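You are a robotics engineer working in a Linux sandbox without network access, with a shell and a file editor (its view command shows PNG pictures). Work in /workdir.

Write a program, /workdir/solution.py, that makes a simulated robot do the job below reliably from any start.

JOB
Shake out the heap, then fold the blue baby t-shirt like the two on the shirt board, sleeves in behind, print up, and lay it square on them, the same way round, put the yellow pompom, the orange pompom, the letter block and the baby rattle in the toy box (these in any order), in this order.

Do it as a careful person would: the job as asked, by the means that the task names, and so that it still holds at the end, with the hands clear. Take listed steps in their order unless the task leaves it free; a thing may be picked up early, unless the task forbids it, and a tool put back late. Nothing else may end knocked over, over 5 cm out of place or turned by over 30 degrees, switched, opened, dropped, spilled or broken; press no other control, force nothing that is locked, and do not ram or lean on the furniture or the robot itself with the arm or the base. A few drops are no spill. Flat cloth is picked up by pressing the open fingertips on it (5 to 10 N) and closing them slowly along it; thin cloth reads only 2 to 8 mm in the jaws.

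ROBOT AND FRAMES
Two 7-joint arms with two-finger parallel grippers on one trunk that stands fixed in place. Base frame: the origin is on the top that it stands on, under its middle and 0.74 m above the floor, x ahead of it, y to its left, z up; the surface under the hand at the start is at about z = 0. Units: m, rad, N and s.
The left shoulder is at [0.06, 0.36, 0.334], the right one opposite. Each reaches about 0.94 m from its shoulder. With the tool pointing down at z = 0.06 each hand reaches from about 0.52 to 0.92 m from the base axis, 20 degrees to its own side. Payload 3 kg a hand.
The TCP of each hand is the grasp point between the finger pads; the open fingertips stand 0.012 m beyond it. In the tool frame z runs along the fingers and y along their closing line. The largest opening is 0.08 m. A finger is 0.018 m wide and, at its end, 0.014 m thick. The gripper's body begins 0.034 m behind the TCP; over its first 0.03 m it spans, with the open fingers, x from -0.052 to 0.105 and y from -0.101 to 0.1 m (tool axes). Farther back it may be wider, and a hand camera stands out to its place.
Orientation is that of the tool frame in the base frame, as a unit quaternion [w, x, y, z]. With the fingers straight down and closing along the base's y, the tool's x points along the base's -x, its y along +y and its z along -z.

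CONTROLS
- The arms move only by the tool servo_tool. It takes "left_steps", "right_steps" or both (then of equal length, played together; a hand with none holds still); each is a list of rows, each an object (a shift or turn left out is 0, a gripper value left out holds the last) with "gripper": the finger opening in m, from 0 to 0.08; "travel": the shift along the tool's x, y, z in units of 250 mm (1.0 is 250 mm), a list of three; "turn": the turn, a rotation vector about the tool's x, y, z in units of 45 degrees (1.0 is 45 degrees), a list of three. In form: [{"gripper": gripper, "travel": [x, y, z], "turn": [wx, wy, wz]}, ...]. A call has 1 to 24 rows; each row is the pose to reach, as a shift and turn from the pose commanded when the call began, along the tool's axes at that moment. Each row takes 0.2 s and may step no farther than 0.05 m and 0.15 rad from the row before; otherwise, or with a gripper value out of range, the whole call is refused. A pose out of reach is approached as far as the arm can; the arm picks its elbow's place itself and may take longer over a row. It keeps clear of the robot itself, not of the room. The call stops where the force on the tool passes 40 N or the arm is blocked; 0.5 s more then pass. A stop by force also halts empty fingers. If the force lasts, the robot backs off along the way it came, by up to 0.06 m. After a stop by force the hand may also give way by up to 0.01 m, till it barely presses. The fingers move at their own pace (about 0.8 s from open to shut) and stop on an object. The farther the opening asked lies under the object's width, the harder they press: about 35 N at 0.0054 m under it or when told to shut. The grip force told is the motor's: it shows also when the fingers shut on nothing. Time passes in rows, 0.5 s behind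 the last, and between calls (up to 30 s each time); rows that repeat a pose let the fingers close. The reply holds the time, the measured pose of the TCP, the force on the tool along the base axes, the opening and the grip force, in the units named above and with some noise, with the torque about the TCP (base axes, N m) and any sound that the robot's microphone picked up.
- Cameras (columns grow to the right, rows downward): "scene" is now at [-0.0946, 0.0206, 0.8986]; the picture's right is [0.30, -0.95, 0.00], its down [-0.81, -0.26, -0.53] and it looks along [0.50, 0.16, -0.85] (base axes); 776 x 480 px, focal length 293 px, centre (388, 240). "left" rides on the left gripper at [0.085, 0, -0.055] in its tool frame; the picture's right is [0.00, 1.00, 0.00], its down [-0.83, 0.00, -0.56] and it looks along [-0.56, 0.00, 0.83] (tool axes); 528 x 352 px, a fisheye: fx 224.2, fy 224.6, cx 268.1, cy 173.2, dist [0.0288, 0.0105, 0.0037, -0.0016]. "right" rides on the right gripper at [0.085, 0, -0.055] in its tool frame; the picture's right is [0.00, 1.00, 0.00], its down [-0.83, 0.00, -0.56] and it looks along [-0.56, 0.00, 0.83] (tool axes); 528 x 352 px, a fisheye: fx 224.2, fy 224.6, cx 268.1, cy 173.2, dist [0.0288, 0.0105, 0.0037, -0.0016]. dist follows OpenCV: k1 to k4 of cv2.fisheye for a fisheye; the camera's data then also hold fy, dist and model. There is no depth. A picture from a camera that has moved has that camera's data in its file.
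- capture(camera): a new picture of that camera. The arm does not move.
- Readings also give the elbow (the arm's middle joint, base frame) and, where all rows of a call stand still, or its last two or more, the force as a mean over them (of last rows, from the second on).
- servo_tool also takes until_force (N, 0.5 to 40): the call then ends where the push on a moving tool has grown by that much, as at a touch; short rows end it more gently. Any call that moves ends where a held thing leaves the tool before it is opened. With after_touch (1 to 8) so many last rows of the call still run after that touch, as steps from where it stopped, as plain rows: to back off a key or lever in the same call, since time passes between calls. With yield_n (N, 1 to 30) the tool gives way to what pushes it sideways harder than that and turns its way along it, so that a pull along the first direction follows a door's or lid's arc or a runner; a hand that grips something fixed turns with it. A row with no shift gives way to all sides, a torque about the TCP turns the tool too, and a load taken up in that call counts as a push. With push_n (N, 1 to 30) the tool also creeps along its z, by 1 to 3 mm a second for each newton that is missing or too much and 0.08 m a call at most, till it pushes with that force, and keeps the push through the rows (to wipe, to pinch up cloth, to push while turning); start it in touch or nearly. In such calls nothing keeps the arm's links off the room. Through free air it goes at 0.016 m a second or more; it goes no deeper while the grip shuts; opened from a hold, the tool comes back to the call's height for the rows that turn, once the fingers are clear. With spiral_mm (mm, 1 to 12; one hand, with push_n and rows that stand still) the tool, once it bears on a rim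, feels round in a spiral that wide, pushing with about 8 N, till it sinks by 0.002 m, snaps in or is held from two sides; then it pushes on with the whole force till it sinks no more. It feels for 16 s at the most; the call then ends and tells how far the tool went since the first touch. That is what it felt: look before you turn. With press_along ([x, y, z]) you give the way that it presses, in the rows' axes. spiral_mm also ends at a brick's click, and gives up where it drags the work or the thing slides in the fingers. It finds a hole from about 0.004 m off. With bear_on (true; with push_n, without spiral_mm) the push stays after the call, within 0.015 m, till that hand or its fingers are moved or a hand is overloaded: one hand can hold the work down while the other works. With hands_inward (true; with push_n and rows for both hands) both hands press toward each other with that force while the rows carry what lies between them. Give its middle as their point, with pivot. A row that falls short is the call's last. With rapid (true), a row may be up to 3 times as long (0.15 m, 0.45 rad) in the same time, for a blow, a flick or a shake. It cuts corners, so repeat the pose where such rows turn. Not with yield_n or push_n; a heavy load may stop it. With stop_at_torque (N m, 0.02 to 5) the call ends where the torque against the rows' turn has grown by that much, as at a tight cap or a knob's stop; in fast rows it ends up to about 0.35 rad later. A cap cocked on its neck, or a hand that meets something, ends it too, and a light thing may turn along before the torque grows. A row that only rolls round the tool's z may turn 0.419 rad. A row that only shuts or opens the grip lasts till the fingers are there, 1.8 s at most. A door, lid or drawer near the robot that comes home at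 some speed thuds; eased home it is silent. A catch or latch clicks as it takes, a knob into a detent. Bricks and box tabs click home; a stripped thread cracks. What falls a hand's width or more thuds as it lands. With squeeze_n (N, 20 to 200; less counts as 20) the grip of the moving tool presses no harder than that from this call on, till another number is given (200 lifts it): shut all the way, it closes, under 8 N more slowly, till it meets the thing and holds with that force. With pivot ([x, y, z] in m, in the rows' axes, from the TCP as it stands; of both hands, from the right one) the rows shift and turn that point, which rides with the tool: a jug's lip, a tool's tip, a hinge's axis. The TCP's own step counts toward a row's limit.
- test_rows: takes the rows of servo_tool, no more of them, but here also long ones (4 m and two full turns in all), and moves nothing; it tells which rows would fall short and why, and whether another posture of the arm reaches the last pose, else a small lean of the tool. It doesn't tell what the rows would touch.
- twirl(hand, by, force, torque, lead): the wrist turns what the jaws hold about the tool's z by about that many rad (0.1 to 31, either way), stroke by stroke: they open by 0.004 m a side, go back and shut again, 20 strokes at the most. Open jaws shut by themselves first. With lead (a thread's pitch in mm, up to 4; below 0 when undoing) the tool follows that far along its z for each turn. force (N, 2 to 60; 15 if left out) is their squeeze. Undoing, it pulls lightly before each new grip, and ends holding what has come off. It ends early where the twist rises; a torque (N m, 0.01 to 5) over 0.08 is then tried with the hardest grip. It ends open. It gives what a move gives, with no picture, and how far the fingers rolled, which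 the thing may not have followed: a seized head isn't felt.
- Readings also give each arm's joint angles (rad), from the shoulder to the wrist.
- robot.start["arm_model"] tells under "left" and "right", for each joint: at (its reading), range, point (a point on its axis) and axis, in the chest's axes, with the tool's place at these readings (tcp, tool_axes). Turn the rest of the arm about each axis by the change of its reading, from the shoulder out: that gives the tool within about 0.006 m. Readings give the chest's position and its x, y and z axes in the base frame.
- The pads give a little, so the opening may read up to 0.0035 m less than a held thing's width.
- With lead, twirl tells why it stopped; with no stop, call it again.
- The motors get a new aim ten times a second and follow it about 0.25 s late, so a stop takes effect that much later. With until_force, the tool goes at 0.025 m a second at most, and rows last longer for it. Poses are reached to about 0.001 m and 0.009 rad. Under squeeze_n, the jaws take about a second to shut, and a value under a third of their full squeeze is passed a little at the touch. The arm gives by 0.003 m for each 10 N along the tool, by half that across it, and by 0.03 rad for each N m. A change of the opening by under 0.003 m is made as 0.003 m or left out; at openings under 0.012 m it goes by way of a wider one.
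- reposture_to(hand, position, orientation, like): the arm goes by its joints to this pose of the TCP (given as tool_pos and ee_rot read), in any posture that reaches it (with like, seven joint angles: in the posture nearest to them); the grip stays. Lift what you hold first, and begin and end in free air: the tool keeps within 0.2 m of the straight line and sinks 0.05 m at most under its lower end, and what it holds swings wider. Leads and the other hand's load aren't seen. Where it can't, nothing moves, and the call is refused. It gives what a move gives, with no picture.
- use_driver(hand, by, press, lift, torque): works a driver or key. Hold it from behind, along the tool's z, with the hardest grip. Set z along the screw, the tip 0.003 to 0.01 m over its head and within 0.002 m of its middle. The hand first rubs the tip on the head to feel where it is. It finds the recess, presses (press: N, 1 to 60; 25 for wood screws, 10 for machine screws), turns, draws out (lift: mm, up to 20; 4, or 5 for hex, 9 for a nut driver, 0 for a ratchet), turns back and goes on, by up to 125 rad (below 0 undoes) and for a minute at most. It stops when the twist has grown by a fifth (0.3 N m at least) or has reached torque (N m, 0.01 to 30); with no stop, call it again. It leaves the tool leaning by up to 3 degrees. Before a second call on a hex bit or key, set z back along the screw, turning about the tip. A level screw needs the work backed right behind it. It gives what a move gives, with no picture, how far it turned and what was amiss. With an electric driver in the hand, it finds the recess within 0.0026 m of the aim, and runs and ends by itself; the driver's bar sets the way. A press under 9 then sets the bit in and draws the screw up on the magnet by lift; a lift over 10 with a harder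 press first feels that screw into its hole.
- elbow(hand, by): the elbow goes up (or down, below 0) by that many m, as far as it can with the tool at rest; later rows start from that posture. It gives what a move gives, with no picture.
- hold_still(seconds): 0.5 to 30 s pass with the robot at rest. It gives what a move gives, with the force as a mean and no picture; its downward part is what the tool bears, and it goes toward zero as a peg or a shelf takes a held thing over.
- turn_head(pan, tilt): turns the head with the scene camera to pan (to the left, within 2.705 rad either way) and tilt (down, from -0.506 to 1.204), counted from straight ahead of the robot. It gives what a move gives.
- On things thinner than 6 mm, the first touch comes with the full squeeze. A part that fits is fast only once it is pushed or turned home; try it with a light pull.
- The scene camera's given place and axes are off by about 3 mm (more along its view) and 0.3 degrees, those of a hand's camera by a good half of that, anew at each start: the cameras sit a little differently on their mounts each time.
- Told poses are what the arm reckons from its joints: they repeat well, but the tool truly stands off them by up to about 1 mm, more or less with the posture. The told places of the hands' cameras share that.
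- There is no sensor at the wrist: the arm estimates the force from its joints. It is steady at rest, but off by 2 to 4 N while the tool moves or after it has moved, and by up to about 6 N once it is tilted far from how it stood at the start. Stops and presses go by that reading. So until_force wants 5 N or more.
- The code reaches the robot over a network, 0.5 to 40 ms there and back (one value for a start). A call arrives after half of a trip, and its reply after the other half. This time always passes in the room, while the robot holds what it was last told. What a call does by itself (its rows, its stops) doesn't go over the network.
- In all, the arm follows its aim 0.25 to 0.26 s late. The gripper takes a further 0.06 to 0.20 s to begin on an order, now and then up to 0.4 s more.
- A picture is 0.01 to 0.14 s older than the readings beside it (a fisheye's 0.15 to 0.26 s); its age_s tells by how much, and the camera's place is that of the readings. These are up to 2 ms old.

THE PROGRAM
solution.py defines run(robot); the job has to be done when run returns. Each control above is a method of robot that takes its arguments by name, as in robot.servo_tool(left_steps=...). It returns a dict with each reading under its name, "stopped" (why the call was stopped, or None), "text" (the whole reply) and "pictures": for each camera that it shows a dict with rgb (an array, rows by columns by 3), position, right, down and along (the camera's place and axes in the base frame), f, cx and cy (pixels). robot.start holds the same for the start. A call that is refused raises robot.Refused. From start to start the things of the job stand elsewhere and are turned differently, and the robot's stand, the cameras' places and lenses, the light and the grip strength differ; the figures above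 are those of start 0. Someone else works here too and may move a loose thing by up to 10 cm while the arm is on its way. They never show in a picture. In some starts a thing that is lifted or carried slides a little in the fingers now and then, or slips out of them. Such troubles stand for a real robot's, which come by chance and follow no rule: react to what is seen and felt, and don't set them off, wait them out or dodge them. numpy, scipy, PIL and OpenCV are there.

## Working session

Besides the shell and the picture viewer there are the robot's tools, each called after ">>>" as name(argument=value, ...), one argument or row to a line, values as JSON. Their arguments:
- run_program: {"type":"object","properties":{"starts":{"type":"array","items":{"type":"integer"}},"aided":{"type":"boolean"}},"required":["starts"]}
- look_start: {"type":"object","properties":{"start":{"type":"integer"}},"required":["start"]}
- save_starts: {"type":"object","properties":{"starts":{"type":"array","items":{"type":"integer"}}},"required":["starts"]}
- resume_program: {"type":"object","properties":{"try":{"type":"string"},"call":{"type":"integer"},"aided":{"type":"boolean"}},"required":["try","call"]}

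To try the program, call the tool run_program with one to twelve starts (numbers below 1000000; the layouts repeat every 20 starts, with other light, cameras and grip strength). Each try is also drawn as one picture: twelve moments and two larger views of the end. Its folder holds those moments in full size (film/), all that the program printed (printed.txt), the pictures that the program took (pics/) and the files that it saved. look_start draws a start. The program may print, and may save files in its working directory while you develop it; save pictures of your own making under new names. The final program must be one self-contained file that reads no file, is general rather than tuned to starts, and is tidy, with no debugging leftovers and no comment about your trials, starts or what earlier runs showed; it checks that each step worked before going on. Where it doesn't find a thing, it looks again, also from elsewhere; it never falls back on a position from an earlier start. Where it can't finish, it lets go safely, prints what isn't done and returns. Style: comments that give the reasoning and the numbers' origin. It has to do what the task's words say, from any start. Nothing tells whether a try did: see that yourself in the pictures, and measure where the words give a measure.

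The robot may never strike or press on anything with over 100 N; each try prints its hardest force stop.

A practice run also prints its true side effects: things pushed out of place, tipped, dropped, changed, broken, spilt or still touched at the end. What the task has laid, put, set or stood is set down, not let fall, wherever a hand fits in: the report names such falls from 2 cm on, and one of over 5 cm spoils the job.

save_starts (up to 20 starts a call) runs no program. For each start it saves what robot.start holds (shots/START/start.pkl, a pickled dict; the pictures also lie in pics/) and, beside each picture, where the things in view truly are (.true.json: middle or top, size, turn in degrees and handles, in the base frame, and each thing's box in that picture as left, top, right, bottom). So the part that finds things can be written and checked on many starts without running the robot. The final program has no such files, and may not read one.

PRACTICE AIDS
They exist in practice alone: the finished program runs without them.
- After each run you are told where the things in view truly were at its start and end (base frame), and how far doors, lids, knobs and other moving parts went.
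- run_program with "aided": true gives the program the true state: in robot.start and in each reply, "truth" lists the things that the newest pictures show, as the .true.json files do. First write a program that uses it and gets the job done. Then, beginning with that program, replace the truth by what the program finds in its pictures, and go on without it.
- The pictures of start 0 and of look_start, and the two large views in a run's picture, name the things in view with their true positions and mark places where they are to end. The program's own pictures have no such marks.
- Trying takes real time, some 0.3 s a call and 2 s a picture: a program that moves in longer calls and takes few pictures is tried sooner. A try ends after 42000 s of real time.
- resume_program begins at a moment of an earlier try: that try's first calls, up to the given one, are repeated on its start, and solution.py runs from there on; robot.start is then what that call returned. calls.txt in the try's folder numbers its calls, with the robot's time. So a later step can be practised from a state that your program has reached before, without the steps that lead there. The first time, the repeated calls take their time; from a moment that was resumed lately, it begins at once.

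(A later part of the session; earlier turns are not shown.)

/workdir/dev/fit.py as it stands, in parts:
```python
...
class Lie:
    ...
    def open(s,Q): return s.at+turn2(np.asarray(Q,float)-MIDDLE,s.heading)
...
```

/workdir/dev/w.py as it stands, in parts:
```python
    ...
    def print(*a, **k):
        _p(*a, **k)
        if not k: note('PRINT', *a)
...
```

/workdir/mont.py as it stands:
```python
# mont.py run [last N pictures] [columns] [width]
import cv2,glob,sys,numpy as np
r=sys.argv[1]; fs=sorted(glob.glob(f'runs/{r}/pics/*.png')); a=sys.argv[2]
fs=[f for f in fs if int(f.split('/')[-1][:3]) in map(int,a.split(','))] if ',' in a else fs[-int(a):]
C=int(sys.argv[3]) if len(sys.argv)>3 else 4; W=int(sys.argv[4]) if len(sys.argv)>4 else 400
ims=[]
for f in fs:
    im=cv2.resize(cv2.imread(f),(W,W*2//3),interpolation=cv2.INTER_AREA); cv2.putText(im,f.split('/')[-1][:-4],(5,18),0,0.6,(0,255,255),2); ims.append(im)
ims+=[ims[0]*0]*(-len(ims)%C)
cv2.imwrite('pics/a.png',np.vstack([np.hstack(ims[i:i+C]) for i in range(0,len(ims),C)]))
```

View /workdir/pics/a.png

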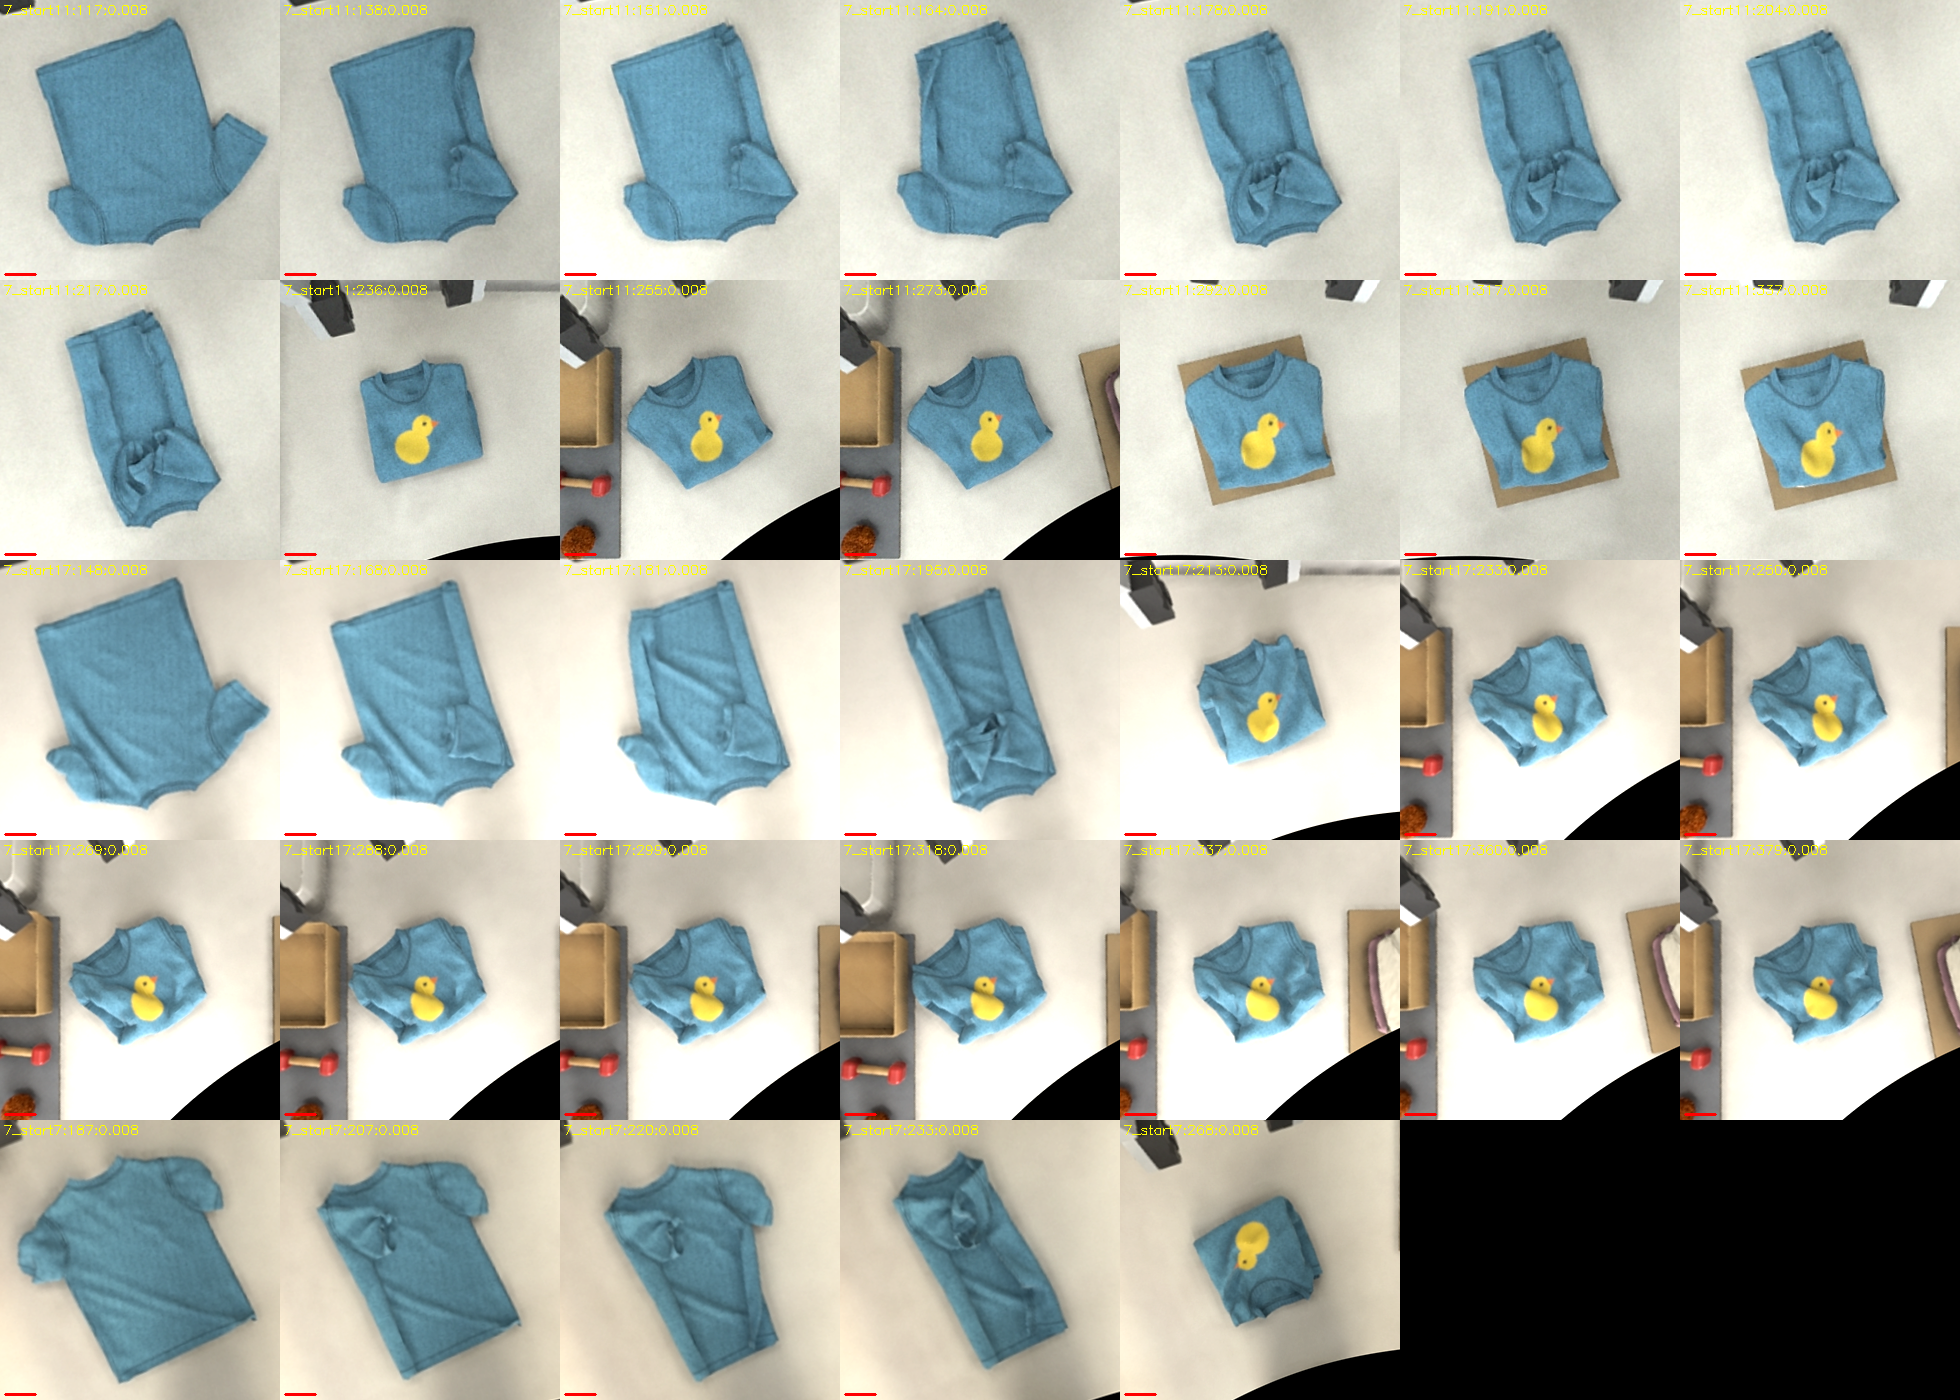

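```bash
cd /workdir; for f in dev/e9.py dev/e10.py dev/e11.py dev/e12.py dev/e13.py; do echo "## $f"; cut -c1-190 $f; done; ls runs | cut -d_ -f1 | uniq -c | tr '\n' ' '; nproc; free -g | head -2
```

```text
## dev/e9.py
def run(robot):
    g=Rig(robot); g.park()
    for mid,cr in (((0.42,-0.1),0),((0.35,-0.2),60),((0.48,0.08),60),((0.48,-0.2),-70),((0.37,0.08),-70),((0.3,-0.05),-45),((0.52,-0.25),-45),((0.42,-0.1),30)):
        u=unit(np.radians(cr+90)); mid=np.array(mid)
        for dist in (0.09,0.1,0.11,0.12,0.13):
            row=''
            for a,b in ((0.1,0.1),(0.2,0.2),(0.3,0.3),(0.35,0.35),(0.15,0.35),(0.35,0.15)):
                P={'left':Pose(mid+u*dist/2,0.02,bearing(-u),0.04,a*u),'right':Pose(mid-u*dist/2,0.02,bearing(u),0.04,-b*u)}
                ok=g.reaches({h:[p.raised(0.14),p] for h,p in P.items()})
                row+=' '+('Y' if ok else '.')
            note(mid,cr,dist,row)
## dev/e10.py
import pickle,traceback
def run(robot):
    Rig.call=_call
    g=Rig(robot); g.park(); rng=np.random.default_rng(LANE); data=[]; t0=time.time()
    class Free:
        def room(self,p,z): return np.ones(np.broadcast(p[...,0],z).shape)
    P=Planner(Free())
    while time.time()-t0<780 and len(data)<2600:
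        h=rng.uniform(0,2*np.pi); p=Place(np.array((rng.uniform(0.34,0.54),rng.uniform(-0.24,0.0)))-0.17*unit(h),h)
        k=rng.integers(4)
        if k<3:
            grips,crease=(p.world(a) for a in FOLDS[k]); c,ranks,out=P.fold(grips,crease)
        else:
            c,ranks,_=min(P.takings(p,HEM),key=lambda t:t[0]); out=h+np.pi; crease=None
        if np.sqrt(c)>0.13 or (np.sqrt(c)<0.01 and rng.random()<0.7): continue
        poses=ranks[0]
        if rng.random()<0.6: poses={hd:q.but(lean=rng.choice(PINCH_LEANS)*unit(q.facing)) for hd,q in poses.items()}
        st=each(poses,lambda q:astride(q,out))
        goals={hd:[st[hd].raised(0.14),st[hd]]+([] if crease is None else [poses[hd].but(at=(poses[hd].at+mirrored(poses[hd].at,crease))/2,z=0.07),poses[hd].but(at=mirrored(poses[hd].at,crea
        paths=g.paths(goals,step=0.1,turn=0.3); count=len(paths['left']); keep=np.unique(np.linspace(0,count-1,24).round().astype(int))
        try: text=g.call('test_rows',**{hd+'_steps':g.rows(hd,[q[j] for j in keep]) for hd,q in paths.items()})['text']
        except Setback as e: text='REFUSED '+str(e)
        data.append((int(k),p.world((0.17,0)),h,{hd:[vars(q) for q in goals[hd]] for hd in HANDS},{hd:[vars(paths[hd][j]) for j in keep] for hd in HANDS},text))
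    pickle.dump(data,open('data.pkl','wb')); print(len(data))
## dev/e11.py
import traceback,re
LIKE={'left':{0:[0.0,-0.7,0,2.8,0,1.05,-0.8],30:[0.61,-0.83,-0.58,2.78,-0.46,1.15,-0.41],45:[0.84,-0.97,-0.78,2.75,-0.66,1.26,-0.24],60:[1.03,-1.15,-0.91,2.73,-0.82,1.42,-0.09],-30:[-0.61,-0
'right':{0:[-0.42,-0.43,0,2.6,0,0.97,-0.82],30:[0.46,-0.64,-0.83,2.57,-0.52,1.09,-0.4],45:[0.69,-0.83,-1.01,2.55,-0.73,1.22,-0.24],60:[0.85,-1.05,-1.09,2.52,-0.9,1.39,-0.1]}}
def probe(g,goals):
    stages=[];paths={h:[] for h in goals}; n=len(goals['left'])
    full=g.paths(goals,0.12,0.45); ends=[len(g.paths({h:goals[h][:k+1] for h in goals},0.12,0.45)['left']) for k in range(n)]
    idx=list(range(len(full['left'])))
    while len(idx)>24: idx.remove([i for i in idx if i+1 not in ends][::2][len(idx)%3])
    t=_call(g,'test_rows',**{h+'_steps':g.rows(h,[full[h][i] for i in idx]) for h in goals})['text']
    out=[]
    for h,rows,why in re.findall(r'(left|right) hand would fall short: row ([\d, ]+) \(row \d+: ([^;]*)',t):
        out.append((h,sorted({int(np.searchsorted(ends,idx[int(r)-1]+1)) for r in rows.split(',')}),why))
    return out
def run(robot):
    g=Rig(robot); g.park()
    sl,sr=[(0,0),(30,30),(60,60),(0,45),(45,0),(-30,45)][LANE-900]
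    for h,s in zip(HANDS,(sl,sr)):
        p=PARKED[h]; x,y,z,w=Rotation.from_matrix(p.axes()).as_quat()
        try: g.call('reposture_to',hand=h,position=[*p.at,p.z],orientation=[w,x,y,z],like=LIKE[h][s])
        except Setback as e: note(e)
        note(h,s,g.state[h+'_elbow'],g.state[h+'_joint angles'])
    d=Desk(Place((0.47,0.6),0),Place((0.45,-0.9),0),0.5); P=Planner(d); F=open('data.jsonl','w'); n=0; t0=time.time()
    for (x,y),hd in itertools.product([(0.44,-0.06),(0.44,-0.14),(0.36,-0.1),(0.52,-0.1)],range(0,360,20)):
        place=Place(np.array((x,y))-0.17*unit(np.radians(hd)),np.radians(hd))
        for k,(grips,crease) in enumerate(FOLDS):
            grips,crease=place.world(grips),place.world(crease); out=bearing(grips[0]-mirrored(grips[0],crease)); ok=False
            for pts in (grips,grips[::-1]):
                if abs(crossing(pts))>2.0: continue
                for poses in P.pinch(pts,out,then=mirrored(pts,crease))[1][:4]:
                    A=arcs(poses,crease,3); line=unit(bearing(pts[0]-pts[1])); G={}
                    for h,sg in zip(HANDS,(1,-1)):
                        D=descent(poses[h],out); G[h]=[D[0].but(at=D[0].at+0.07*sg*line,z=0.2),*D,A[h][2],A[h][-1]]
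                    r=probe(g,G); n+=1
                    print(json.dumps([x,y,hd,k,round(np.degrees(crossing(pts))),[round(float(p.lean@unit(p.facing)),2) for p in poses.values()],r]),file=F,flush=True)
                    if not any(s>0 for _,st,_ in r for s in st): ok=True; break
                if ok: break
        if time.time()-t0>1500: break
    note('calls',n,time.time()-t0)
    g.aim_for({'left':Pose((0.4,0.05),0.2,-1),'right':Pose((0.5,-0.22),0.2,1)})
    for h in HANDS: note(h,g.state[h+'_elbow'],g.state[h+'_joint angles'])
    g.aim_for(PARKED)
    for h in HANDS: note(h,g.state[h+'_elbow'],g.state[h+'_joint angles'])
## dev/e12.py
import traceback,re,pickle
def run(robot):
    g=Rig(robot); g.park(); rng=np.random.default_rng(LANE); D=[]; t0=time.time()
    while time.time()-t0<900:
        mid=np.array([rng.uniform(0.24,0.62),rng.uniform(-0.32,0.12)]); cr=rng.uniform(-1.9,1.9)
        close=rng.random()<0.5; P=[]
        def pair(mid,cr,apart,dev,leans,z):
            l=unit(cr+np.pi/2)
            return {h:Pose(mid+s*apart/2*l,z,cr-s*np.pi/2+d,None,le) for h,s,d,le in zip(HANDS,(1,-1),dev,leans)}
        goals={h:[] for h in HANDS}; w=pair(mid,cr,0.36,(0,0),np.zeros((2,2)),0.12)
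        m0=0.6*np.array([0.45,-0.05])+0.4*mid; w=pair(m0,cr*0.8,0.38,(0,0),np.zeros((2,2)),0.15)
        path=g.paths(w,0.2,0.6); idx=np.unique(np.linspace(0,len(path['left'])-1,4).round().astype(int))
        rows={h:[path[h][i] for i in idx] for h in HANDS}; S=[]
        while len(rows['left'])<22:
            c=cr+rng.normal()*0.2; dev=np.zeros(2) if rng.random()<0.6 else np.full(2,rng.uniform(-0.6,0.6)) if close else rng.uniform(-0.8,0.8,2)
            f=[c-np.pi/2+dev[0],c+np.pi/2+dev[1]]
            leans=[-unit(a)*rng.uniform(-0.1 if close else -0.4,0.42) for a in f] if rng.random()<0.7 else [unit(rng.uniform(0,7))*rng.uniform(0,0.45)-0.12*close*unit(a) for a in f]
            p=pair(mid+rng.normal(size=2)*0.03,c,rng.uniform(0.11,0.15) if close else rng.uniform(0.18,0.26),dev,leans,rng.choice([0.015,0.035]))
            S.append((len(rows['left'])+3,p)); q=pair(points_of(p).mean(0),c,length(p['left'].at-p['right'].at)+0.13,dev,leans,0.04)
            for h in HANDS: rows[h]+=[q[h],p[h],p[h],q[h]]
        rows={h:rows[h][:24] for h in HANDS}
        try: t=_call(g,'test_rows',**{h+'_steps':g.rows(h,rows[h]) for h in HANDS})['text']
        except Setback as e:
            n=16; rows={h:rows[h][:n] for h in HANDS}; S=[s for s in S if s[0]<=n]
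            try: t=_call(g,'test_rows',**{h+'_steps':g.rows(h,rows[h]) for h in HANDS})['text']
            except Setback as e: note(e); continue
        D.append((t,[(k,{h:vars(p[h]) for h in HANDS}) for k,p in S]))
    pickle.dump(D,open('data.pkl','wb')); note(len(D))
## dev/e13.py
import traceback,re,pickle
def flags(g,rows):
    t=_call(g,'test_rows',**{h+'_steps':g.rows(h,[r[h] for r in rows]) for h in HANDS})['text']; bad=set()
    for h,rs in re.findall(r'(left|right) hand would fall short: row ([\d, ]+)',t): bad|={int(r) for r in rs.split(',')}
    return ''.join('X' if k+1 in bad else '.' for k in range(len(rows))),re.findall(r'\(row \d+: ([^;]*; [^;)]*)',t)[:1]
def run(robot):
    g=Rig(robot); g.park(); rng=np.random.default_rng(LANE); t0=time.time(); d=Desk(Place((0.472,0.168),-0.035),Place((0.449,-0.544),0.05),0.06)
    def pair(mid,cr,apart,lean,z=0.11):
        l=unit(cr+np.pi/2)
        return {h:Pose(mid+s*apart/2*l,z,cr-s*np.pi/2,0.04,s*l*le) for h,s,le in zip(HANDS,(1,-1),lean)}
    cr0={900:1.2,920:-1.0,940:0.4}[LANE]; F=open('res.txt','w')
    while time.time()-t0<800:
        mid=np.array([rng.uniform(0.34,0.52),rng.uniform(-0.22,0.0)]); cr=cr0+rng.uniform(-0.4,0.4); lean=rng.choice([0,0,0.12,0.24],2); apart=rng.uniform(0.11,0.135)
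        p,q=pair(mid,cr,apart,lean),pair(mid,cr,apart+0.11,lean)
        if min(hand_room(d.room,x) for x in q.values())<0.02: continue
        try: g.move(q,rest=1)
        except Setback as e: print('transit',str(e)[:150],file=F,flush=True); g.park(); continue
        f,why=flags(g,[p]*4); f2,_=flags(g,[pair(mid,cr,apart+s,lean) for s in (0.08,0.05,0.03,0.015,0,0)])
        t=g.state['t']
        st=g.play({h:x+x[-1:] for h,x in g.paths(p,0.03,0.1).items()})
        err=[round(1000*length(g.measured(h)[0]-np.r_[p[h].at,p[h].z])) for h in HANDS]; rot=[round(Rotation.from_matrix(g.measured(h)[1].T@p[h].axes()).magnitude(),2) for h in HANDS]
        print(mid.round(2),round(np.degrees(cr)),round(apart,3),lean,f,f2,err,np.array(rot),round(g.state['t']-t,1),(st or '')[:40],[w[-40:] for w in why],file=F,flush=True)
        g.aim_for(q)
      1 002      12 003       1 004       6 005       1 006       1 007       2 008       6 009       6 010       6 011       6 012       1 013       6 014       4 015       6 016       1 017       1 018       1 019       6 020       3 021       6 022       3 023       1 024       1 025       1 026       6 027       1 028       1 029       1 030       6 031       1 032       6 033       6 034       6 035       6 036       6 037 2
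               total        used        free      shared  buff/cache   available
Mem:               3           0           3           0           0           3
```

```bash
cd /workdir; for s in 2 7; do grep -n -i -E 'force' runs/037_start$s/log.txt | grep -v until_force | cut -c1-260 | head; done; grep -n -E 'force on the tool' runs/037_start2/calls.txt | head -5; head -c 600 runs/037_start2/calls.txt; ls runs/037_start2
```

```text
141:   #126 [1837s t=203.6] 7 push_n r:[0.238,-0.05,0.014] Fz16 w32.4 e0.59 stopped in row 4 (right hand): the force on the tool passed its limit at 51 N (the readings are from after the 
202:   #181 [2931s t=322.5] 7 push_n r:[0.341,-0.399,0.015] Fz3 w39.4 e0.61 stopped in row 1 (right hand): the force on the tool passed its limit at 56 N (the readings are from after the 
1 1.3 s turn_head
2 1.3 s test_rows
3 5.8 s servo_tool
4 5.8 s capture
5 8.1 s servo_tool
6 8.2 s capture
7 8.3 s test_rows
8 10.2 s servo_tool
9 10.6 s test_rows
10 12.3 s servo_tool
11 12.3 s capture
12 14.5 s servo_tool
13 14.5 s capture
14 15.0 s test_rows
15 19.1 s servo_tool
16 20.4 s servo_tool
17 24.3 s servo_tool
18 28.4 s servo_tool
19 28.4 s capture
20 28.8 s test_rows
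21 30.9 s servo_tool
22 30.9 s capture
23 33.7 s servo_tool
24 33.8 s capture
25 33.9 s test_rows
26 35.6 s servo_tool
27 35.6 s capture
28 36.8 s servo_tool
29 38.9 s servo_tool
30 40.8 s servo_tool
31 41.5 s servo_tcalls.txt
film
film.png
log.txt
pics
printed.txt
solution.py
```

```bash
cd /workdir; sed -n 134,147p runs/037_start2/log.txt | cut -c1-330; echo; sed -n 195,208p runs/037_start7/log.txt | cut -c1-330; grep -h -c 'push_n' runs/03[0-7]*/log.txt | paste -sd+ | bc; grep -H 'passed its limit' runs/0[2-3]*/log.txt | cut -c1-200; sed -n 1,60p dev/x_common.py | cut -c1-200; cat dev/x1.py | cut -c1-200
```

```text
side -1 edges [0.124 0.128 0.13  0.132 0.187 0.204 0.205 0.169] [ 0.425 -0.155] 222.8
fold leans [0.0]
   #122 [1794s t=198.6] 10 r:[0.235,-0.055,0.14] Fz-0 w40.3 e0.65  
   #123 pic right
      truth {"centre":[0.399,-0.134,0.006],"corners":[[0.223,-0.068,0.008],[0.321,-0.287,0.018],[0.588,-0.085,0.002],[0.47,0.055,0.002]],"top_z":0.031,"own_corners":[[0.47,0.055,0.002],[0.536,-0.06,0.012],[0.336,-0.175,0.012],[0.231,-0.048,0.007]],"lies_open":0.75,"neck":[0.297,-0.248,0.003]}
   #124 [1799s t=200.3] 3 r:[0.236,-0.051,0.045] Fz0 w40.3 e0.62  
   #125 [1821s t=202.4] 4 until_force r:[0.238,-0.05,0.014] Fz31 w40.3 e0.59 stopped in row 4 (right hand): the force on the tool changed by as much as was asked; the commanded pose now l 
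   #126 [1837s t=203.6] 7 push_n r:[0.238,-0.05,0.014] Fz16 w32.4 e0.59 stopped in row 4 (right hand): the force on the tool passed its limit at 51 N (the readings are from after the 
   #127 [1855s t=204.8] 1 r:[0.237,-0.05,0.016] Fz0 w2.9 e0.60  
   #128 [1896s t=207.8] 12 r:[0.363,-0.205,0.031] Fz-1 w2.9 e0.61  
   #129 [1909s t=208.7] 1 r:[0.363,-0.205,0.031] Fz-1 w16.8 e0.61  
   #130 [1925s t=210.8] 7 r:[0.382,-0.227,0.121] Fz-2 w39.8 e0.65  
   #131 [1930s t=213.4] 10 r:[0.467,-0.131,0.42] Fz-2 w39.8 e0.65  
   #132 pic right

side -1 edges [0.129 0.131 0.129 0.13  0.165 0.171 0.168 0.154] [ 0.423 -0.22 ] 26.7
fold leans [0.12]
   #177 [2904s t=318.3] 11 r:[0.357,-0.396,0.14] Fz-0 w39.6 e0.66  
   #178 pic right
      truth {"centre":[0.441,-0.23,0.005],"corners":[[0.242,-0.215,0.011],[0.33,-0.406,0.014],[0.593,-0.311,0.012],[0.52,-0.076,0.021]],"top_z":0.026,"own_corners":[[0.329,-0.404,0.004],[0.249,-0.231,0.008],[0.508,-0.189,0.021],[0.557,-0.323,0.001]],"lies_open":0.77,"neck":[0.569,-0.146,0.002]}
   #179 [2908s t=319.7] 3 r:[0.345,-0.398,0.046] Fz-2 w39.6 e0.64  
   #180 [2924s t=321.8] 5 until_force r:[0.341,-0.399,0.015] Fz19 w39.1 e0.61 stopped in row 5 (right hand): the force on the tool changed by as much as was asked; the commanded pose now l 
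   #181 [2931s t=322.5] 7 push_n r:[0.341,-0.399,0.015] Fz3 w39.4 e0.61 stopped in row 1 (right hand): the force on the tool passed its limit at 56 N (the readings are from after the 
   #182 [2947s t=323.7] 1 r:[0.342,-0.399,0.016] Fz-1 w2.9 e0.61  
   #183 [3014s t=328.5] 7 r:[0.308,-0.327,0.032] Fz-1 w2.9 e0.62  
   #184 [3030s t=329.6] 1 r:[0.308,-0.327,0.032] Fz-2 w16.7 e0.62  
   #185 [3061s t=332.0] 7 r:[0.296,-0.299,0.122] Fz-2 w39.8 e0.50  
   #186 [3066s t=334.6] 10 r:[0.47,-0.202,0.42] Fz-2 w39.8 e0.57  
   #187 pic right
runs/027_start18/log.txt:   #146 [2986s t=199.4] 7 push_n l:[0.448,-0.052,0.016] Fz2 w2.4 e0.54 r:[0.32,-0.235,0.015] Fz9 w2.4 e0.62 stopped in row 7 (right hand): the force on the tool passed its lim
runs/027_start2/log.txt:   #100 [2082s t=137.2] 7 push_n l:[0.346,0.025,0.015] Fz1 w4.1 e0.58 r:[0.347,-0.188,0.014] Fz4 w2.4 e0.61 stopped in row 7 (right hand): the force on the tool passed its limi
runs/027_start8/log.txt:   #153 [2730s t=185.6] 4 until_force l:[0.549,-0.193,0.018] Fz0 w39.9 e0.42 r:[0.352,-0.248,0.018] Fz3 w39.9 e0.61 stopped in row 4 (right hand): the force on the tool passed 
runs/027_start8/log.txt:   #231 [4124s t=317.6] 3 l:[0.364,0.141,0.048] Fz2 w40.0 e0.62 r:[0.209,-0.036,0.047] Fz1 w39.7 e0.62 stopped in row 3 (left hand): the force on the tool passed its limit at 5
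runs/027_start8/log.txt:SETBACK the hands did not get where they were sent: stopped in row 3 (left hand): the force on the tool passed its limit at 59 N (the readings are from after the stop); the com
runs/029_start16/log.txt:   #18 [281s t=246.0] 4 until_force r:[0.399,-0.226,0.018] Fz1 w47.8 e0.60 stopped in row 4 (right hand): the force on the tool passed its limit at 40 N (the readings are from
runs/030_start16/log.txt:   #34 [523s t=264.4] 4 until_force r:[0.396,-0.127,0.018] Fz2 w47.6 e0.58 stopped in row 4 (right hand): the force on the tool passed its limit at 40 N (the readings are from
runs/031_start0/log.txt:   #88 [182s t=116.6] 5 until_force r:[0.455,-0.542,0.053] Fz3 w0.4 e0.61 stopped in row 5 (right hand): the force on the tool passed its limit at 49 N (the readings are from a
runs/031_start18/log.txt:   #8 [25s t=14.6] 4 until_force r:[0.293,-0.548,0.021] Fz-2 w80.0 e0.58 stopped in row 4 (right hand): the force on the tool passed its limit at 40 N (the readings are from a
runs/031_start18/log.txt:   #19 [71s t=35.0] 10 push_n r:[0.422,-0.515,0.021] Fz-4 w80.0 e0.55 stopped in row 10 (right hand): the force on the tool passed its limit at 40 N (the readings are from aft
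runs/031_start18/log.txt:play stopped in row 10 (right hand): the force on the tool passed its limit at 40 N (the readings are from after the stop); the commanded pose is now the measured one [1.4, 1.
runs/031_start7/log.txt:   #16 [65s t=33.2] 4 until_force r:[0.45,-0.486,0.02] Fz-1 w79.9 e0.59 stopped in row 4 (right hand): the force on the tool passed its limit at 41 N (the readings are from aft
runs/033_start8/log.txt:   #53 [196s t=102.3] 13 until_force r:[0.45,-0.785,0.012] Fz2 w0.2 e0.53 stopped in row 12 (right hand): the force on the tool passed its limit at 40 N (the readings are from 
runs/036_start5/log.txt:   #23 [76s t=32.4] 15 r:[0.427,-0.354,0.016] Fz1 w79.9 e0.60 stopped in row 3 (right hand): the force on the tool passed its limit at 40 N (the readings are from after the 
runs/036_start5/log.txt:SETBACK the hands did not get where they were sent: stopped in row 3 (right hand): the force on the tool passed its limit at 40 N (the readings are from after the stop); the co
runs/037_start2/log.txt:   #126 [1837s t=203.6] 7 push_n r:[0.238,-0.05,0.014] Fz16 w32.4 e0.59 stopped in row 4 (right hand): the force on the tool passed its limit at 51 N (the readings are from aft
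runs/037_start7/log.txt:   #181 [2931s t=322.5] 7 push_n r:[0.341,-0.399,0.015] Fz3 w39.4 e0.61 stopped in row 1 (right hand): the force on the tool passed its limit at 56 N (the readings are from aft
import traceback
def setup(robot):
    g=Rig(robot); d=Desk(Place((0.478,0.206),0.0),Place((0.345,-0.424),-0.461),0.085); S=Shirt(g,d); return g,d,S,Stacker(S)
def one_hand_cross(S,place,blob,collar_over,T=0.168,rise=0.07,hand='right'):
    global HIGH_RISE
    HIGH_RISE=rise
    hem,collar=span(place,blob)[:,0]; low,high=span(place,blob,0.1,0.3)[:,1]; note('strip',hem,collar,low,high)
    if collar_over: out,at,cr=place.heading,collar-0.04,collar-T-0.005
    else: out,at,cr=place.heading+np.pi,hem+BITE,collar-T-0.018
    at=place.world((at,(low+high)/2)); crease=place.world([(cr,0),(cr,1)])
    for f,lean in itertools.product((facing_for(hand,at,out),facing_for(hand,at,out)+np.pi),(0,-0.2,0.2,-0.4)):
        poses={hand:Pose(at,PINCH_HEIGHT,f,lean=lean*unit(f))}
        if abs(wrist_turn(hand,poses[hand]))<WRIST_RANGE and S.can({hand:descent(poses[hand],out)+arcs(poses,crease,4)[hand]}): break
    else: raise Setback('no cross')
    poses,corrected=S.pinch(blob,poses,out,bite=0.028 if collar_over else BITE,slide=0)
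    A=arcs(poses,corrected(crease),3)[hand]
    S.carry({hand:A[:4]},step=0.03); S.rig.picture(hand); S.carry({hand:A[4:]},step=0.03); S.rig.picture(hand)
    S.release([hand],-unit(out))
    return place.world(((hem+0.075) if collar_over else collar-0.085,0))
def look(K,middle,heading):
    K.rig.aim_for({'right':overhead('right',middle,K.desk.ground(middle)+0.27)},rest=1)
    blob=K.shirt.seen_by(['right'],K.desk.ground(middle)+0.012)
    place=BUNDLE.settle(Place(blob.centre,heading),blob); low,high=span(place,blob)
    place=Place(place.world((low+high)/2),place.heading)
    note('bundle',place.at,np.degrees(place.heading).round(1),'sides',high-low,'fill',round(blob.area/np.prod(high-low),2))
    return place,high-low,blob
def hang_over(K,place,sides,blob,flip,bite=0.035,tilt=0.1,drag=0.01):
    S,g,aim=K.shirt,K.rig,K.desk.pile
    out,way=place.heading,unit(aim.heading); grip=(sides[0]/2-0.012-bite,0); drop=grip[0]+sides[0]/2
    fold,end=aim.world((-sides[0]/2+0.01-drag,0)),aim.world(grip); outward=unit(bearing(fold-SHOULDER['right']))
    touch,low=PILE_TOP+FINGERTIP+drop+0.005,PILE_TOP+FINGERTIP+0.015
    def paths(pose,lean):
        f=pose.facing+aim.heading-out+np.pi*flip
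        over=Pose(fold+0.03*lean*outward,touch+0.03,f,0,lean*outward)
        lifting=[pose.but(z=pose.z+0.03,at=pose.at-0.01*unit(out)),pose.but(at=pose.at-0.7*drop*unit(out),z=over.z,lean=(0,0)),over]
        laying=[over.but(z=touch),over.but(at=over.at+0.55*(end-over.at),z=low+0.6*(touch-low),lean=0.6*lean*outward),Pose(end,low,f,0,0.2*lean*outward)]
        return lifting,laying
    at=place.world(grip)
    for lean,side in itertools.product((0,0.15,0.3,0.4,0.5,0.6,0.7),(0,1)):
        pose=Pose(at,PINCH_HEIGHT+0.004,facing_for('right',at,out)+np.pi*side,lean=tilt*unit(out))
        li,la=paths(pose,lean)
        if all(abs(wrist_turn('right',p))<WRIST_RANGE for p in (pose,*la)) and g.reaches({'right':descent(pose,out)+li+la}): break
    else: raise Setback('no way')
    note('lean',lean,'room',hand_room(K.desk.room,astride(pose,out,bite+0.018)))
    pose=S.pinch(blob,{'right':pose},out,bite=bite,slide=0)[0]['right']
    li,la=paths(pose,lean)
    g.picture('right')
    S.carry({'right':li[:2]},step=0.03,rest=2); g.picture('right'); g.picture('left')
    S.carry({'right':li[2:]},step=0.03,rest=3); g.picture('right')
    S.carry({'right':la},step=0.02); g.picture('right')
    S.release(['right'],way,lambda p,z:np.ones(p.shape[:-1]))
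    place,sides,blob=look(K,aim.at,aim.heading)
    note('on pile',aim.own(place.at),np.degrees(wrap(place.heading-aim.heading)).round(1))
def strip(S):
    place=Place((0.375,-0.316),np.radians(71)); blob=S.look_closely(place); return place,blob
def watch(g): g.aim_for({'left':Pose((0.42,0.16),0.16,-np.pi/2,0.08,(0,0.55))})
def finish_tow(robot,profile,straight=0.0):
    g,d,S,K=setup(robot); S.holding={'right'}
    class B: place=Place((0.394,-0.272),np.radians(248.1)); sides=np.array([0.173,0.144])
    poses=[r for r in K.routes(B,d.pile) if r[2:]==(0.12,0.06)][0][1]
def two(K,place,sides,blob,drag,inset,wait):
    S,g,plan=K.shirt,K.rig,K.shirt.plan
    out=place.heading+np.pi; way=unit(out); w=sides[1]/2-inset
    grips=left_first(place.world([(BITE-sides[0]/2,w),(BITE-sides[0]/2,-w)]))
    if abs(crossing(grips))>MOST_CROSSING: grips=grips[::-1]
    for poses in plan.pinch(grips,out)[1]:
        if S.can(each(poses,lambda p:descent(p,out))): break
    else: raise Setback('no pinch')
    poses=S.pinch(blob,poses,out,slide=0)[0]; note('leans',[p.lean for p in poses.values()],[g.opening(h) for h in HANDS])
    drop=sides[0]-BITE
    def P(u,z): return each(poses,lambda p:p.but(at=p.at+u*way,z=z))
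    def go(stages,**k): S.carry({h:[s[h] for s in stages] for h in HANDS},**k)
    go([P(-drop*(1-np.cos(a))*0.8,0.018+(drop+0.04)*np.sin(a)) for a in np.radians([15,40,65,90])],step=0.03,rest=wait)
    g.picture('left'); g.picture('right')
    t=FINGERTIP+drop; u0=-drop-drag+0.02
    go([P(u0,t+0.02),P(u0+drag*0.5,t-0.005)]+[P(u0+drag*(0.5+a/np.pi)+(drop-0.02)*np.sin(a),0.027+(t-0.005-0.027)*np.cos(a)) for a in np.radians([25,45,65,90])],step=0.025)
    g.picture('left')
    S.release(HANDS,way)
    g.aim_for({'left':Pose((0.38,0.1),0.3,-0.8)})
    return look(K,place.at,place.heading)
def run(robot):
  try:
    g,d,S,K=setup(robot)
    b=look(K,np.array([0.398,-0.253]),np.radians(248.5))
    b=two(K,*b,0.03,0.016,8)
    b=two(K,*b,0.01,0.022,3)
  except Exception as e: note('FAILED',traceback.format_exc()[-600:])bash: bc: command not found
```

```bash
cd /workdir; for s in 2 11 17 7; do echo == $s; grep -B1 -E '^bundle' runs/037_start$s/log.txt | grep -v '^--' | cut -c1-300 | head -8; done; python3 - <<'E'
import json,glob
for t in json.load(open(sorted(glob.glob('shots/2/pics/*scene.true.json'))[0])):
    if 'shirt' in t['name']: print(t)
E
```

```text
== 2
      truth {"centre":[0.497,-0.073,0.014],"corners":[[0.391,-0.057,0.012],[0.504,-0.179,0.005],[0.615,-0.072,0.01],[0.525,0.035,0.002]],"top_z":0.045,"own_corners":[[0.518,-0.011,0.008],[0.541,-0.059,0.009],[0.499,-0.032,0.016],[0.509,-0.101,0.007]],"lies_open":0.29,"neck":[0.565,-0.008,0.002]}
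bundle [ 0.505 -0.068] 43.3 sides [0.172 0.168] fill 0.91 duck [-0.019  0.013] 703 grips [ 0.07  -0.072]
      truth {"centre":[0.497,-0.073,0.014],"corners":[[0.391,-0.057,0.012],[0.504,-0.179,0.005],[0.615,-0.072,0.01],[0.525,0.035,0.002]],"top_z":0.045,"own_corners":[[0.518,-0.011,0.008],[0.541,-0.059,0.009],[0.499,-0.032,0.016],[0.509,-0.101,0.007]],"lies_open":0.29,"neck":[0.565,-0.008,0.002]}
bundle [ 0.505 -0.068] 44.0 sides [0.173 0.168] fill 0.91 duck [-0.019  0.012] 696 grips [ 0.071 -0.071]
      truth {"centre":[0.408,-0.336,0.06],"corners":[[0.331,-0.409,0.061],[0.48,-0.438,0.046],[0.507,-0.267,0.046],[0.354,-0.248,0.067]],"top_z":0.089,"own_corners":[[0.471,-0.294,0.051],[0.429,-0.36,0.053],[0.46,-0.33,0.057],[0.424,-0.351,0.057]],"lies_open":0.32,"neck":[0.509,-0.35,0.048]}
bundle [ 0.421 -0.342] 351.6 sides [0.178 0.171] fill 0.95 duck [-0.023  0.006] 676 grips [ 0.064 -0.066]
== 11
      truth {"centre":[0.56,-0.224,0.013],"corners":[[0.466,-0.16,0.009],[0.509,-0.326,0.007],[0.653,-0.288,0.021],[0.625,-0.128,0.02]],"top_z":0.034,"own_corners":[[0.612,-0.183,0.012],[0.619,-0.266,0.01],[0.606,-0.262,0.008],[0.569,-0.219,0.005]],"lies_open":0.31,"neck":[0.649,-0.193,0.002]}
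bundle [ 0.569 -0.222] 12.8 sides [0.172 0.177] fill 0.97 duck [-0.033  0.017] 697 grips [ 0.074 -0.071]
      truth {"centre":[0.431,-0.116,0.012],"corners":[[0.328,-0.088,0.005],[0.418,-0.228,0.016],[0.542,-0.164,0.012],[0.43,0.007,0.009]],"top_z":0.034,"own_corners":[[0.463,-0.032,0.012],[0.514,-0.142,0.012],[0.481,-0.141,0.005],[0.464,-0.056,0.005]],"lies_open":0.34,"neck":[0.509,-0.066,0.002]}
bundle [ 0.435 -0.109] 31.3 sides [0.178 0.203] fill 0.88 duck [-0.03   0.003] 622 grips [ 0.061 -0.074]
      truth {"centre":[0.431,-0.116,0.012],"corners":[[0.328,-0.088,0.005],[0.418,-0.228,0.016],[0.542,-0.164,0.012],[0.43,0.007,0.009]],"top_z":0.034,"own_corners":[[0.463,-0.032,0.012],[0.514,-0.142,0.012],[0.481,-0.141,0.005],[0.464,-0.056,0.005]],"lies_open":0.34,"neck":[0.509,-0.066,0.002]}
bundle [ 0.436 -0.109] 31.7 sides [0.178 0.203] fill 0.88 duck [-0.03   0.004] 621 grips [ 0.062 -0.073]
      truth {"centre":[0.448,-0.412,0.058],"corners":[[0.359,-0.354,0.063],[0.391,-0.507,0.064],[0.533,-0.495,0.049],[0.502,-0.306,0.058]],"top_z":0.081,"own_corners":[[0.509,-0.351,0.059],[0.517,-0.46,0.061],[0.485,-0.436,0.051],[0.495,-0.379,0.057]],"lies_open":0.33,"neck":[0.539,-0.392,0.048]}
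bundle [ 0.455 -0.411] 14.4 sides [0.176 0.191] fill 0.9 duck [-0.03   0.008] 629 grips [ 0.064 -0.064]
== 17
      truth {"centre":[0.56,-0.216,0.013],"corners":[[0.467,-0.165,0.021],[0.528,-0.323,0.009],[0.673,-0.256,0.021],[0.626,-0.126,0.016]],"top_z":0.051,"own_corners":[[0.593,-0.117,0.004],[0.649,-0.255,0.01],[0.597,-0.183,0.011],[0.504,-0.188,0.021]],"lies_open":0.32,"neck":[0.644,-0.169,0.003]}
bundle [ 0.571 -0.218] 26.8 sides [0.173 0.186] fill 0.92 duck [-0.03   0.009] 611 grips [ 0.077 -0.064]
      truth {"centre":[0.421,-0.088,0.012],"corners":[[0.326,-0.052,0.022],[0.407,-0.194,0.01],[0.536,-0.12,0.004],[0.429,0.033,0.002]],"top_z":0.044,"own_corners":[[0.441,0.029,0.014],[0.523,-0.132,0.008],[0.469,-0.066,0.006],[0.361,-0.072,0.015]],"lies_open":0.34,"neck":[0.487,-0.014,0.002]}
bundle [ 0.434 -0.09 ] 37.8 sides [0.175 0.199] fill 0.88 duck [-0.029  0.016] 548 grips [ 0.079 -0.059]
      truth {"centre":[0.421,-0.088,0.012],"corners":[[0.326,-0.052,0.022],[0.407,-0.194,0.01],[0.536,-0.12,0.004],[0.429,0.033,0.002]],"top_z":0.044,"own_corners":[[0.441,0.029,0.014],[0.523,-0.132,0.008],[0.469,-0.066,0.006],[0.361,-0.072,0.015]],"lies_open":0.34,"neck":[0.487,-0.014,0.002]}
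bundle [ 0.434 -0.09 ] 37.6 sides [0.175 0.199] fill 0.88 duck [-0.029  0.016] 550 grips [ 0.079 -0.059]
      truth {"centre":[0.435,-0.075,0.012],"corners":[[0.343,-0.048,0.023],[0.424,-0.18,0.009],[0.551,-0.099,0.009],[0.441,0.046,0.011]],"top_z":0.044,"own_corners":[[0.45,0.043,0.011],[0.537,-0.118,0.008],[0.483,-0.052,0.007],[0.377,-0.061,0.016]],"lies_open":0.33,"neck":[0.499,-0.001,0.002]}
bundle [ 0.448 -0.078] 40.5 sides [0.175 0.199] fill 0.86 duck [-0.028  0.018] 541 grips [ 0.079 -0.058]
== 7
      truth {"centre":[0.333,-0.261,0.013],"corners":[[0.226,-0.228,0.033],[0.307,-0.368,0.006],[0.427,-0.31,0.012],[0.354,-0.155,0.01]],"top_z":0.043,"own_corners":[[0.295,-0.317,0.009],[0.242,-0.25,0.007],[0.316,-0.289,0.007],[0.368,-0.273,0.017]],"lies_open":0.3,"neck":[0.252,-0.303,0.002]}
bundle [ 0.326 -0.268] 209.2 sides [0.167 0.174] fill 0.95 duck [-0.034 -0.001] 635 grips [ 0.071 -0.069]Traceback (most recent call last):
  File "<stdin>", line 3, in <module>
TypeError: string indices must be integers, not 'str'
```

```bash
cd /workdir; python3 - <<'E'
import cv2,glob,numpy as np
fs=sorted(glob.glob('runs/037_start2/film/*'))
print(fs)
E
python3 - <<'E'
import cv2,glob,numpy as np,re
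fs=sorted(glob.glob('/workdir/runs/037_start2/pics/*.png'))
print([f.split('/')[-1][:-4] for f in fs][:60])
E
```

```text
['runs/037_start2/film/00_0s.png', 'runs/037_start2/film/01_12s.png', 'runs/037_start2/film/02_45s.png', 'runs/037_start2/film/03_64s.png', 'runs/037_start2/film/04_83s.png', 'runs/037_start2/film/05_119s.png', 'runs/037_start2/film/06_154s.png', 'runs/037_start2/film/07_208s.png', 'runs/037_start2/film/08_263s.png', 'runs/037_start2/film/09_330s.png', 'runs/037_start2/film/10_439s.png', 'runs/037_start2/film/11_483s.png']
['000_left', '000_right', '000_scene', '005_scene', '007_left', '013_scene', '015_right', '023_right', '027_scene', '029_left', '032_left', '048_scene', '051_right', '062_scene', '065_left', '087_scene', '093_left', '094_right', '109_scene', '111_right', '122_right', '132_right', '135_right', '146_right', '149_right', '159_right', '162_right', '172_right', '178_left', '179_right', '191_right', '194_right', '200_right', '207_right', '209_right', '215_left', '216_right', '231_right', '233_right', '235_right', '237_right', '240_scene', '242_right', '244_right', '246_right', '252_right', '255_right', '257_right', '263_right', '265_right', '267_right', '274_right', '276_right', '278_right', '282_right', '283_left', '287_right', '294_left', '299_right', '300_left']
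```

```bash
cd /workdir; python3 - <<'E'
import json,glob
d=json.load(open(sorted(glob.glob('shots/2/pics/*scene.true.json'))[0]))
print(type(d), list(d)[:5])
for t in (d['things'] if 'things' in d else d.values()):
    if 'shirt' in str(t): print(t)
E
python3 mont.py 037_start2 178,179,191,215,216,231,233,242,244 3 528
```

```text
<class 'dict'> ['time_s', 'things']
{'name': 'blue baby t-shirt', 'centre': [0.416, 0.024, 0.034], 'corners': [[0.319, -0.03, 0.012], [0.468, -0.06, 0.011], [0.473, 0.098, 0.019], [0.373, 0.103, 0.007]], 'top_z': 0.115, 'own_corners': [[0.455, -0.024, 0.002], [0.44, 0.005, 0.002], [0.467, 0.103, 0.006], [0.326, -0.014, 0.001]], 'lies_open': 0.23, 'neck': [0.373, 0.103, 0.007], 'box': [384, 217, 443, 282]}
```

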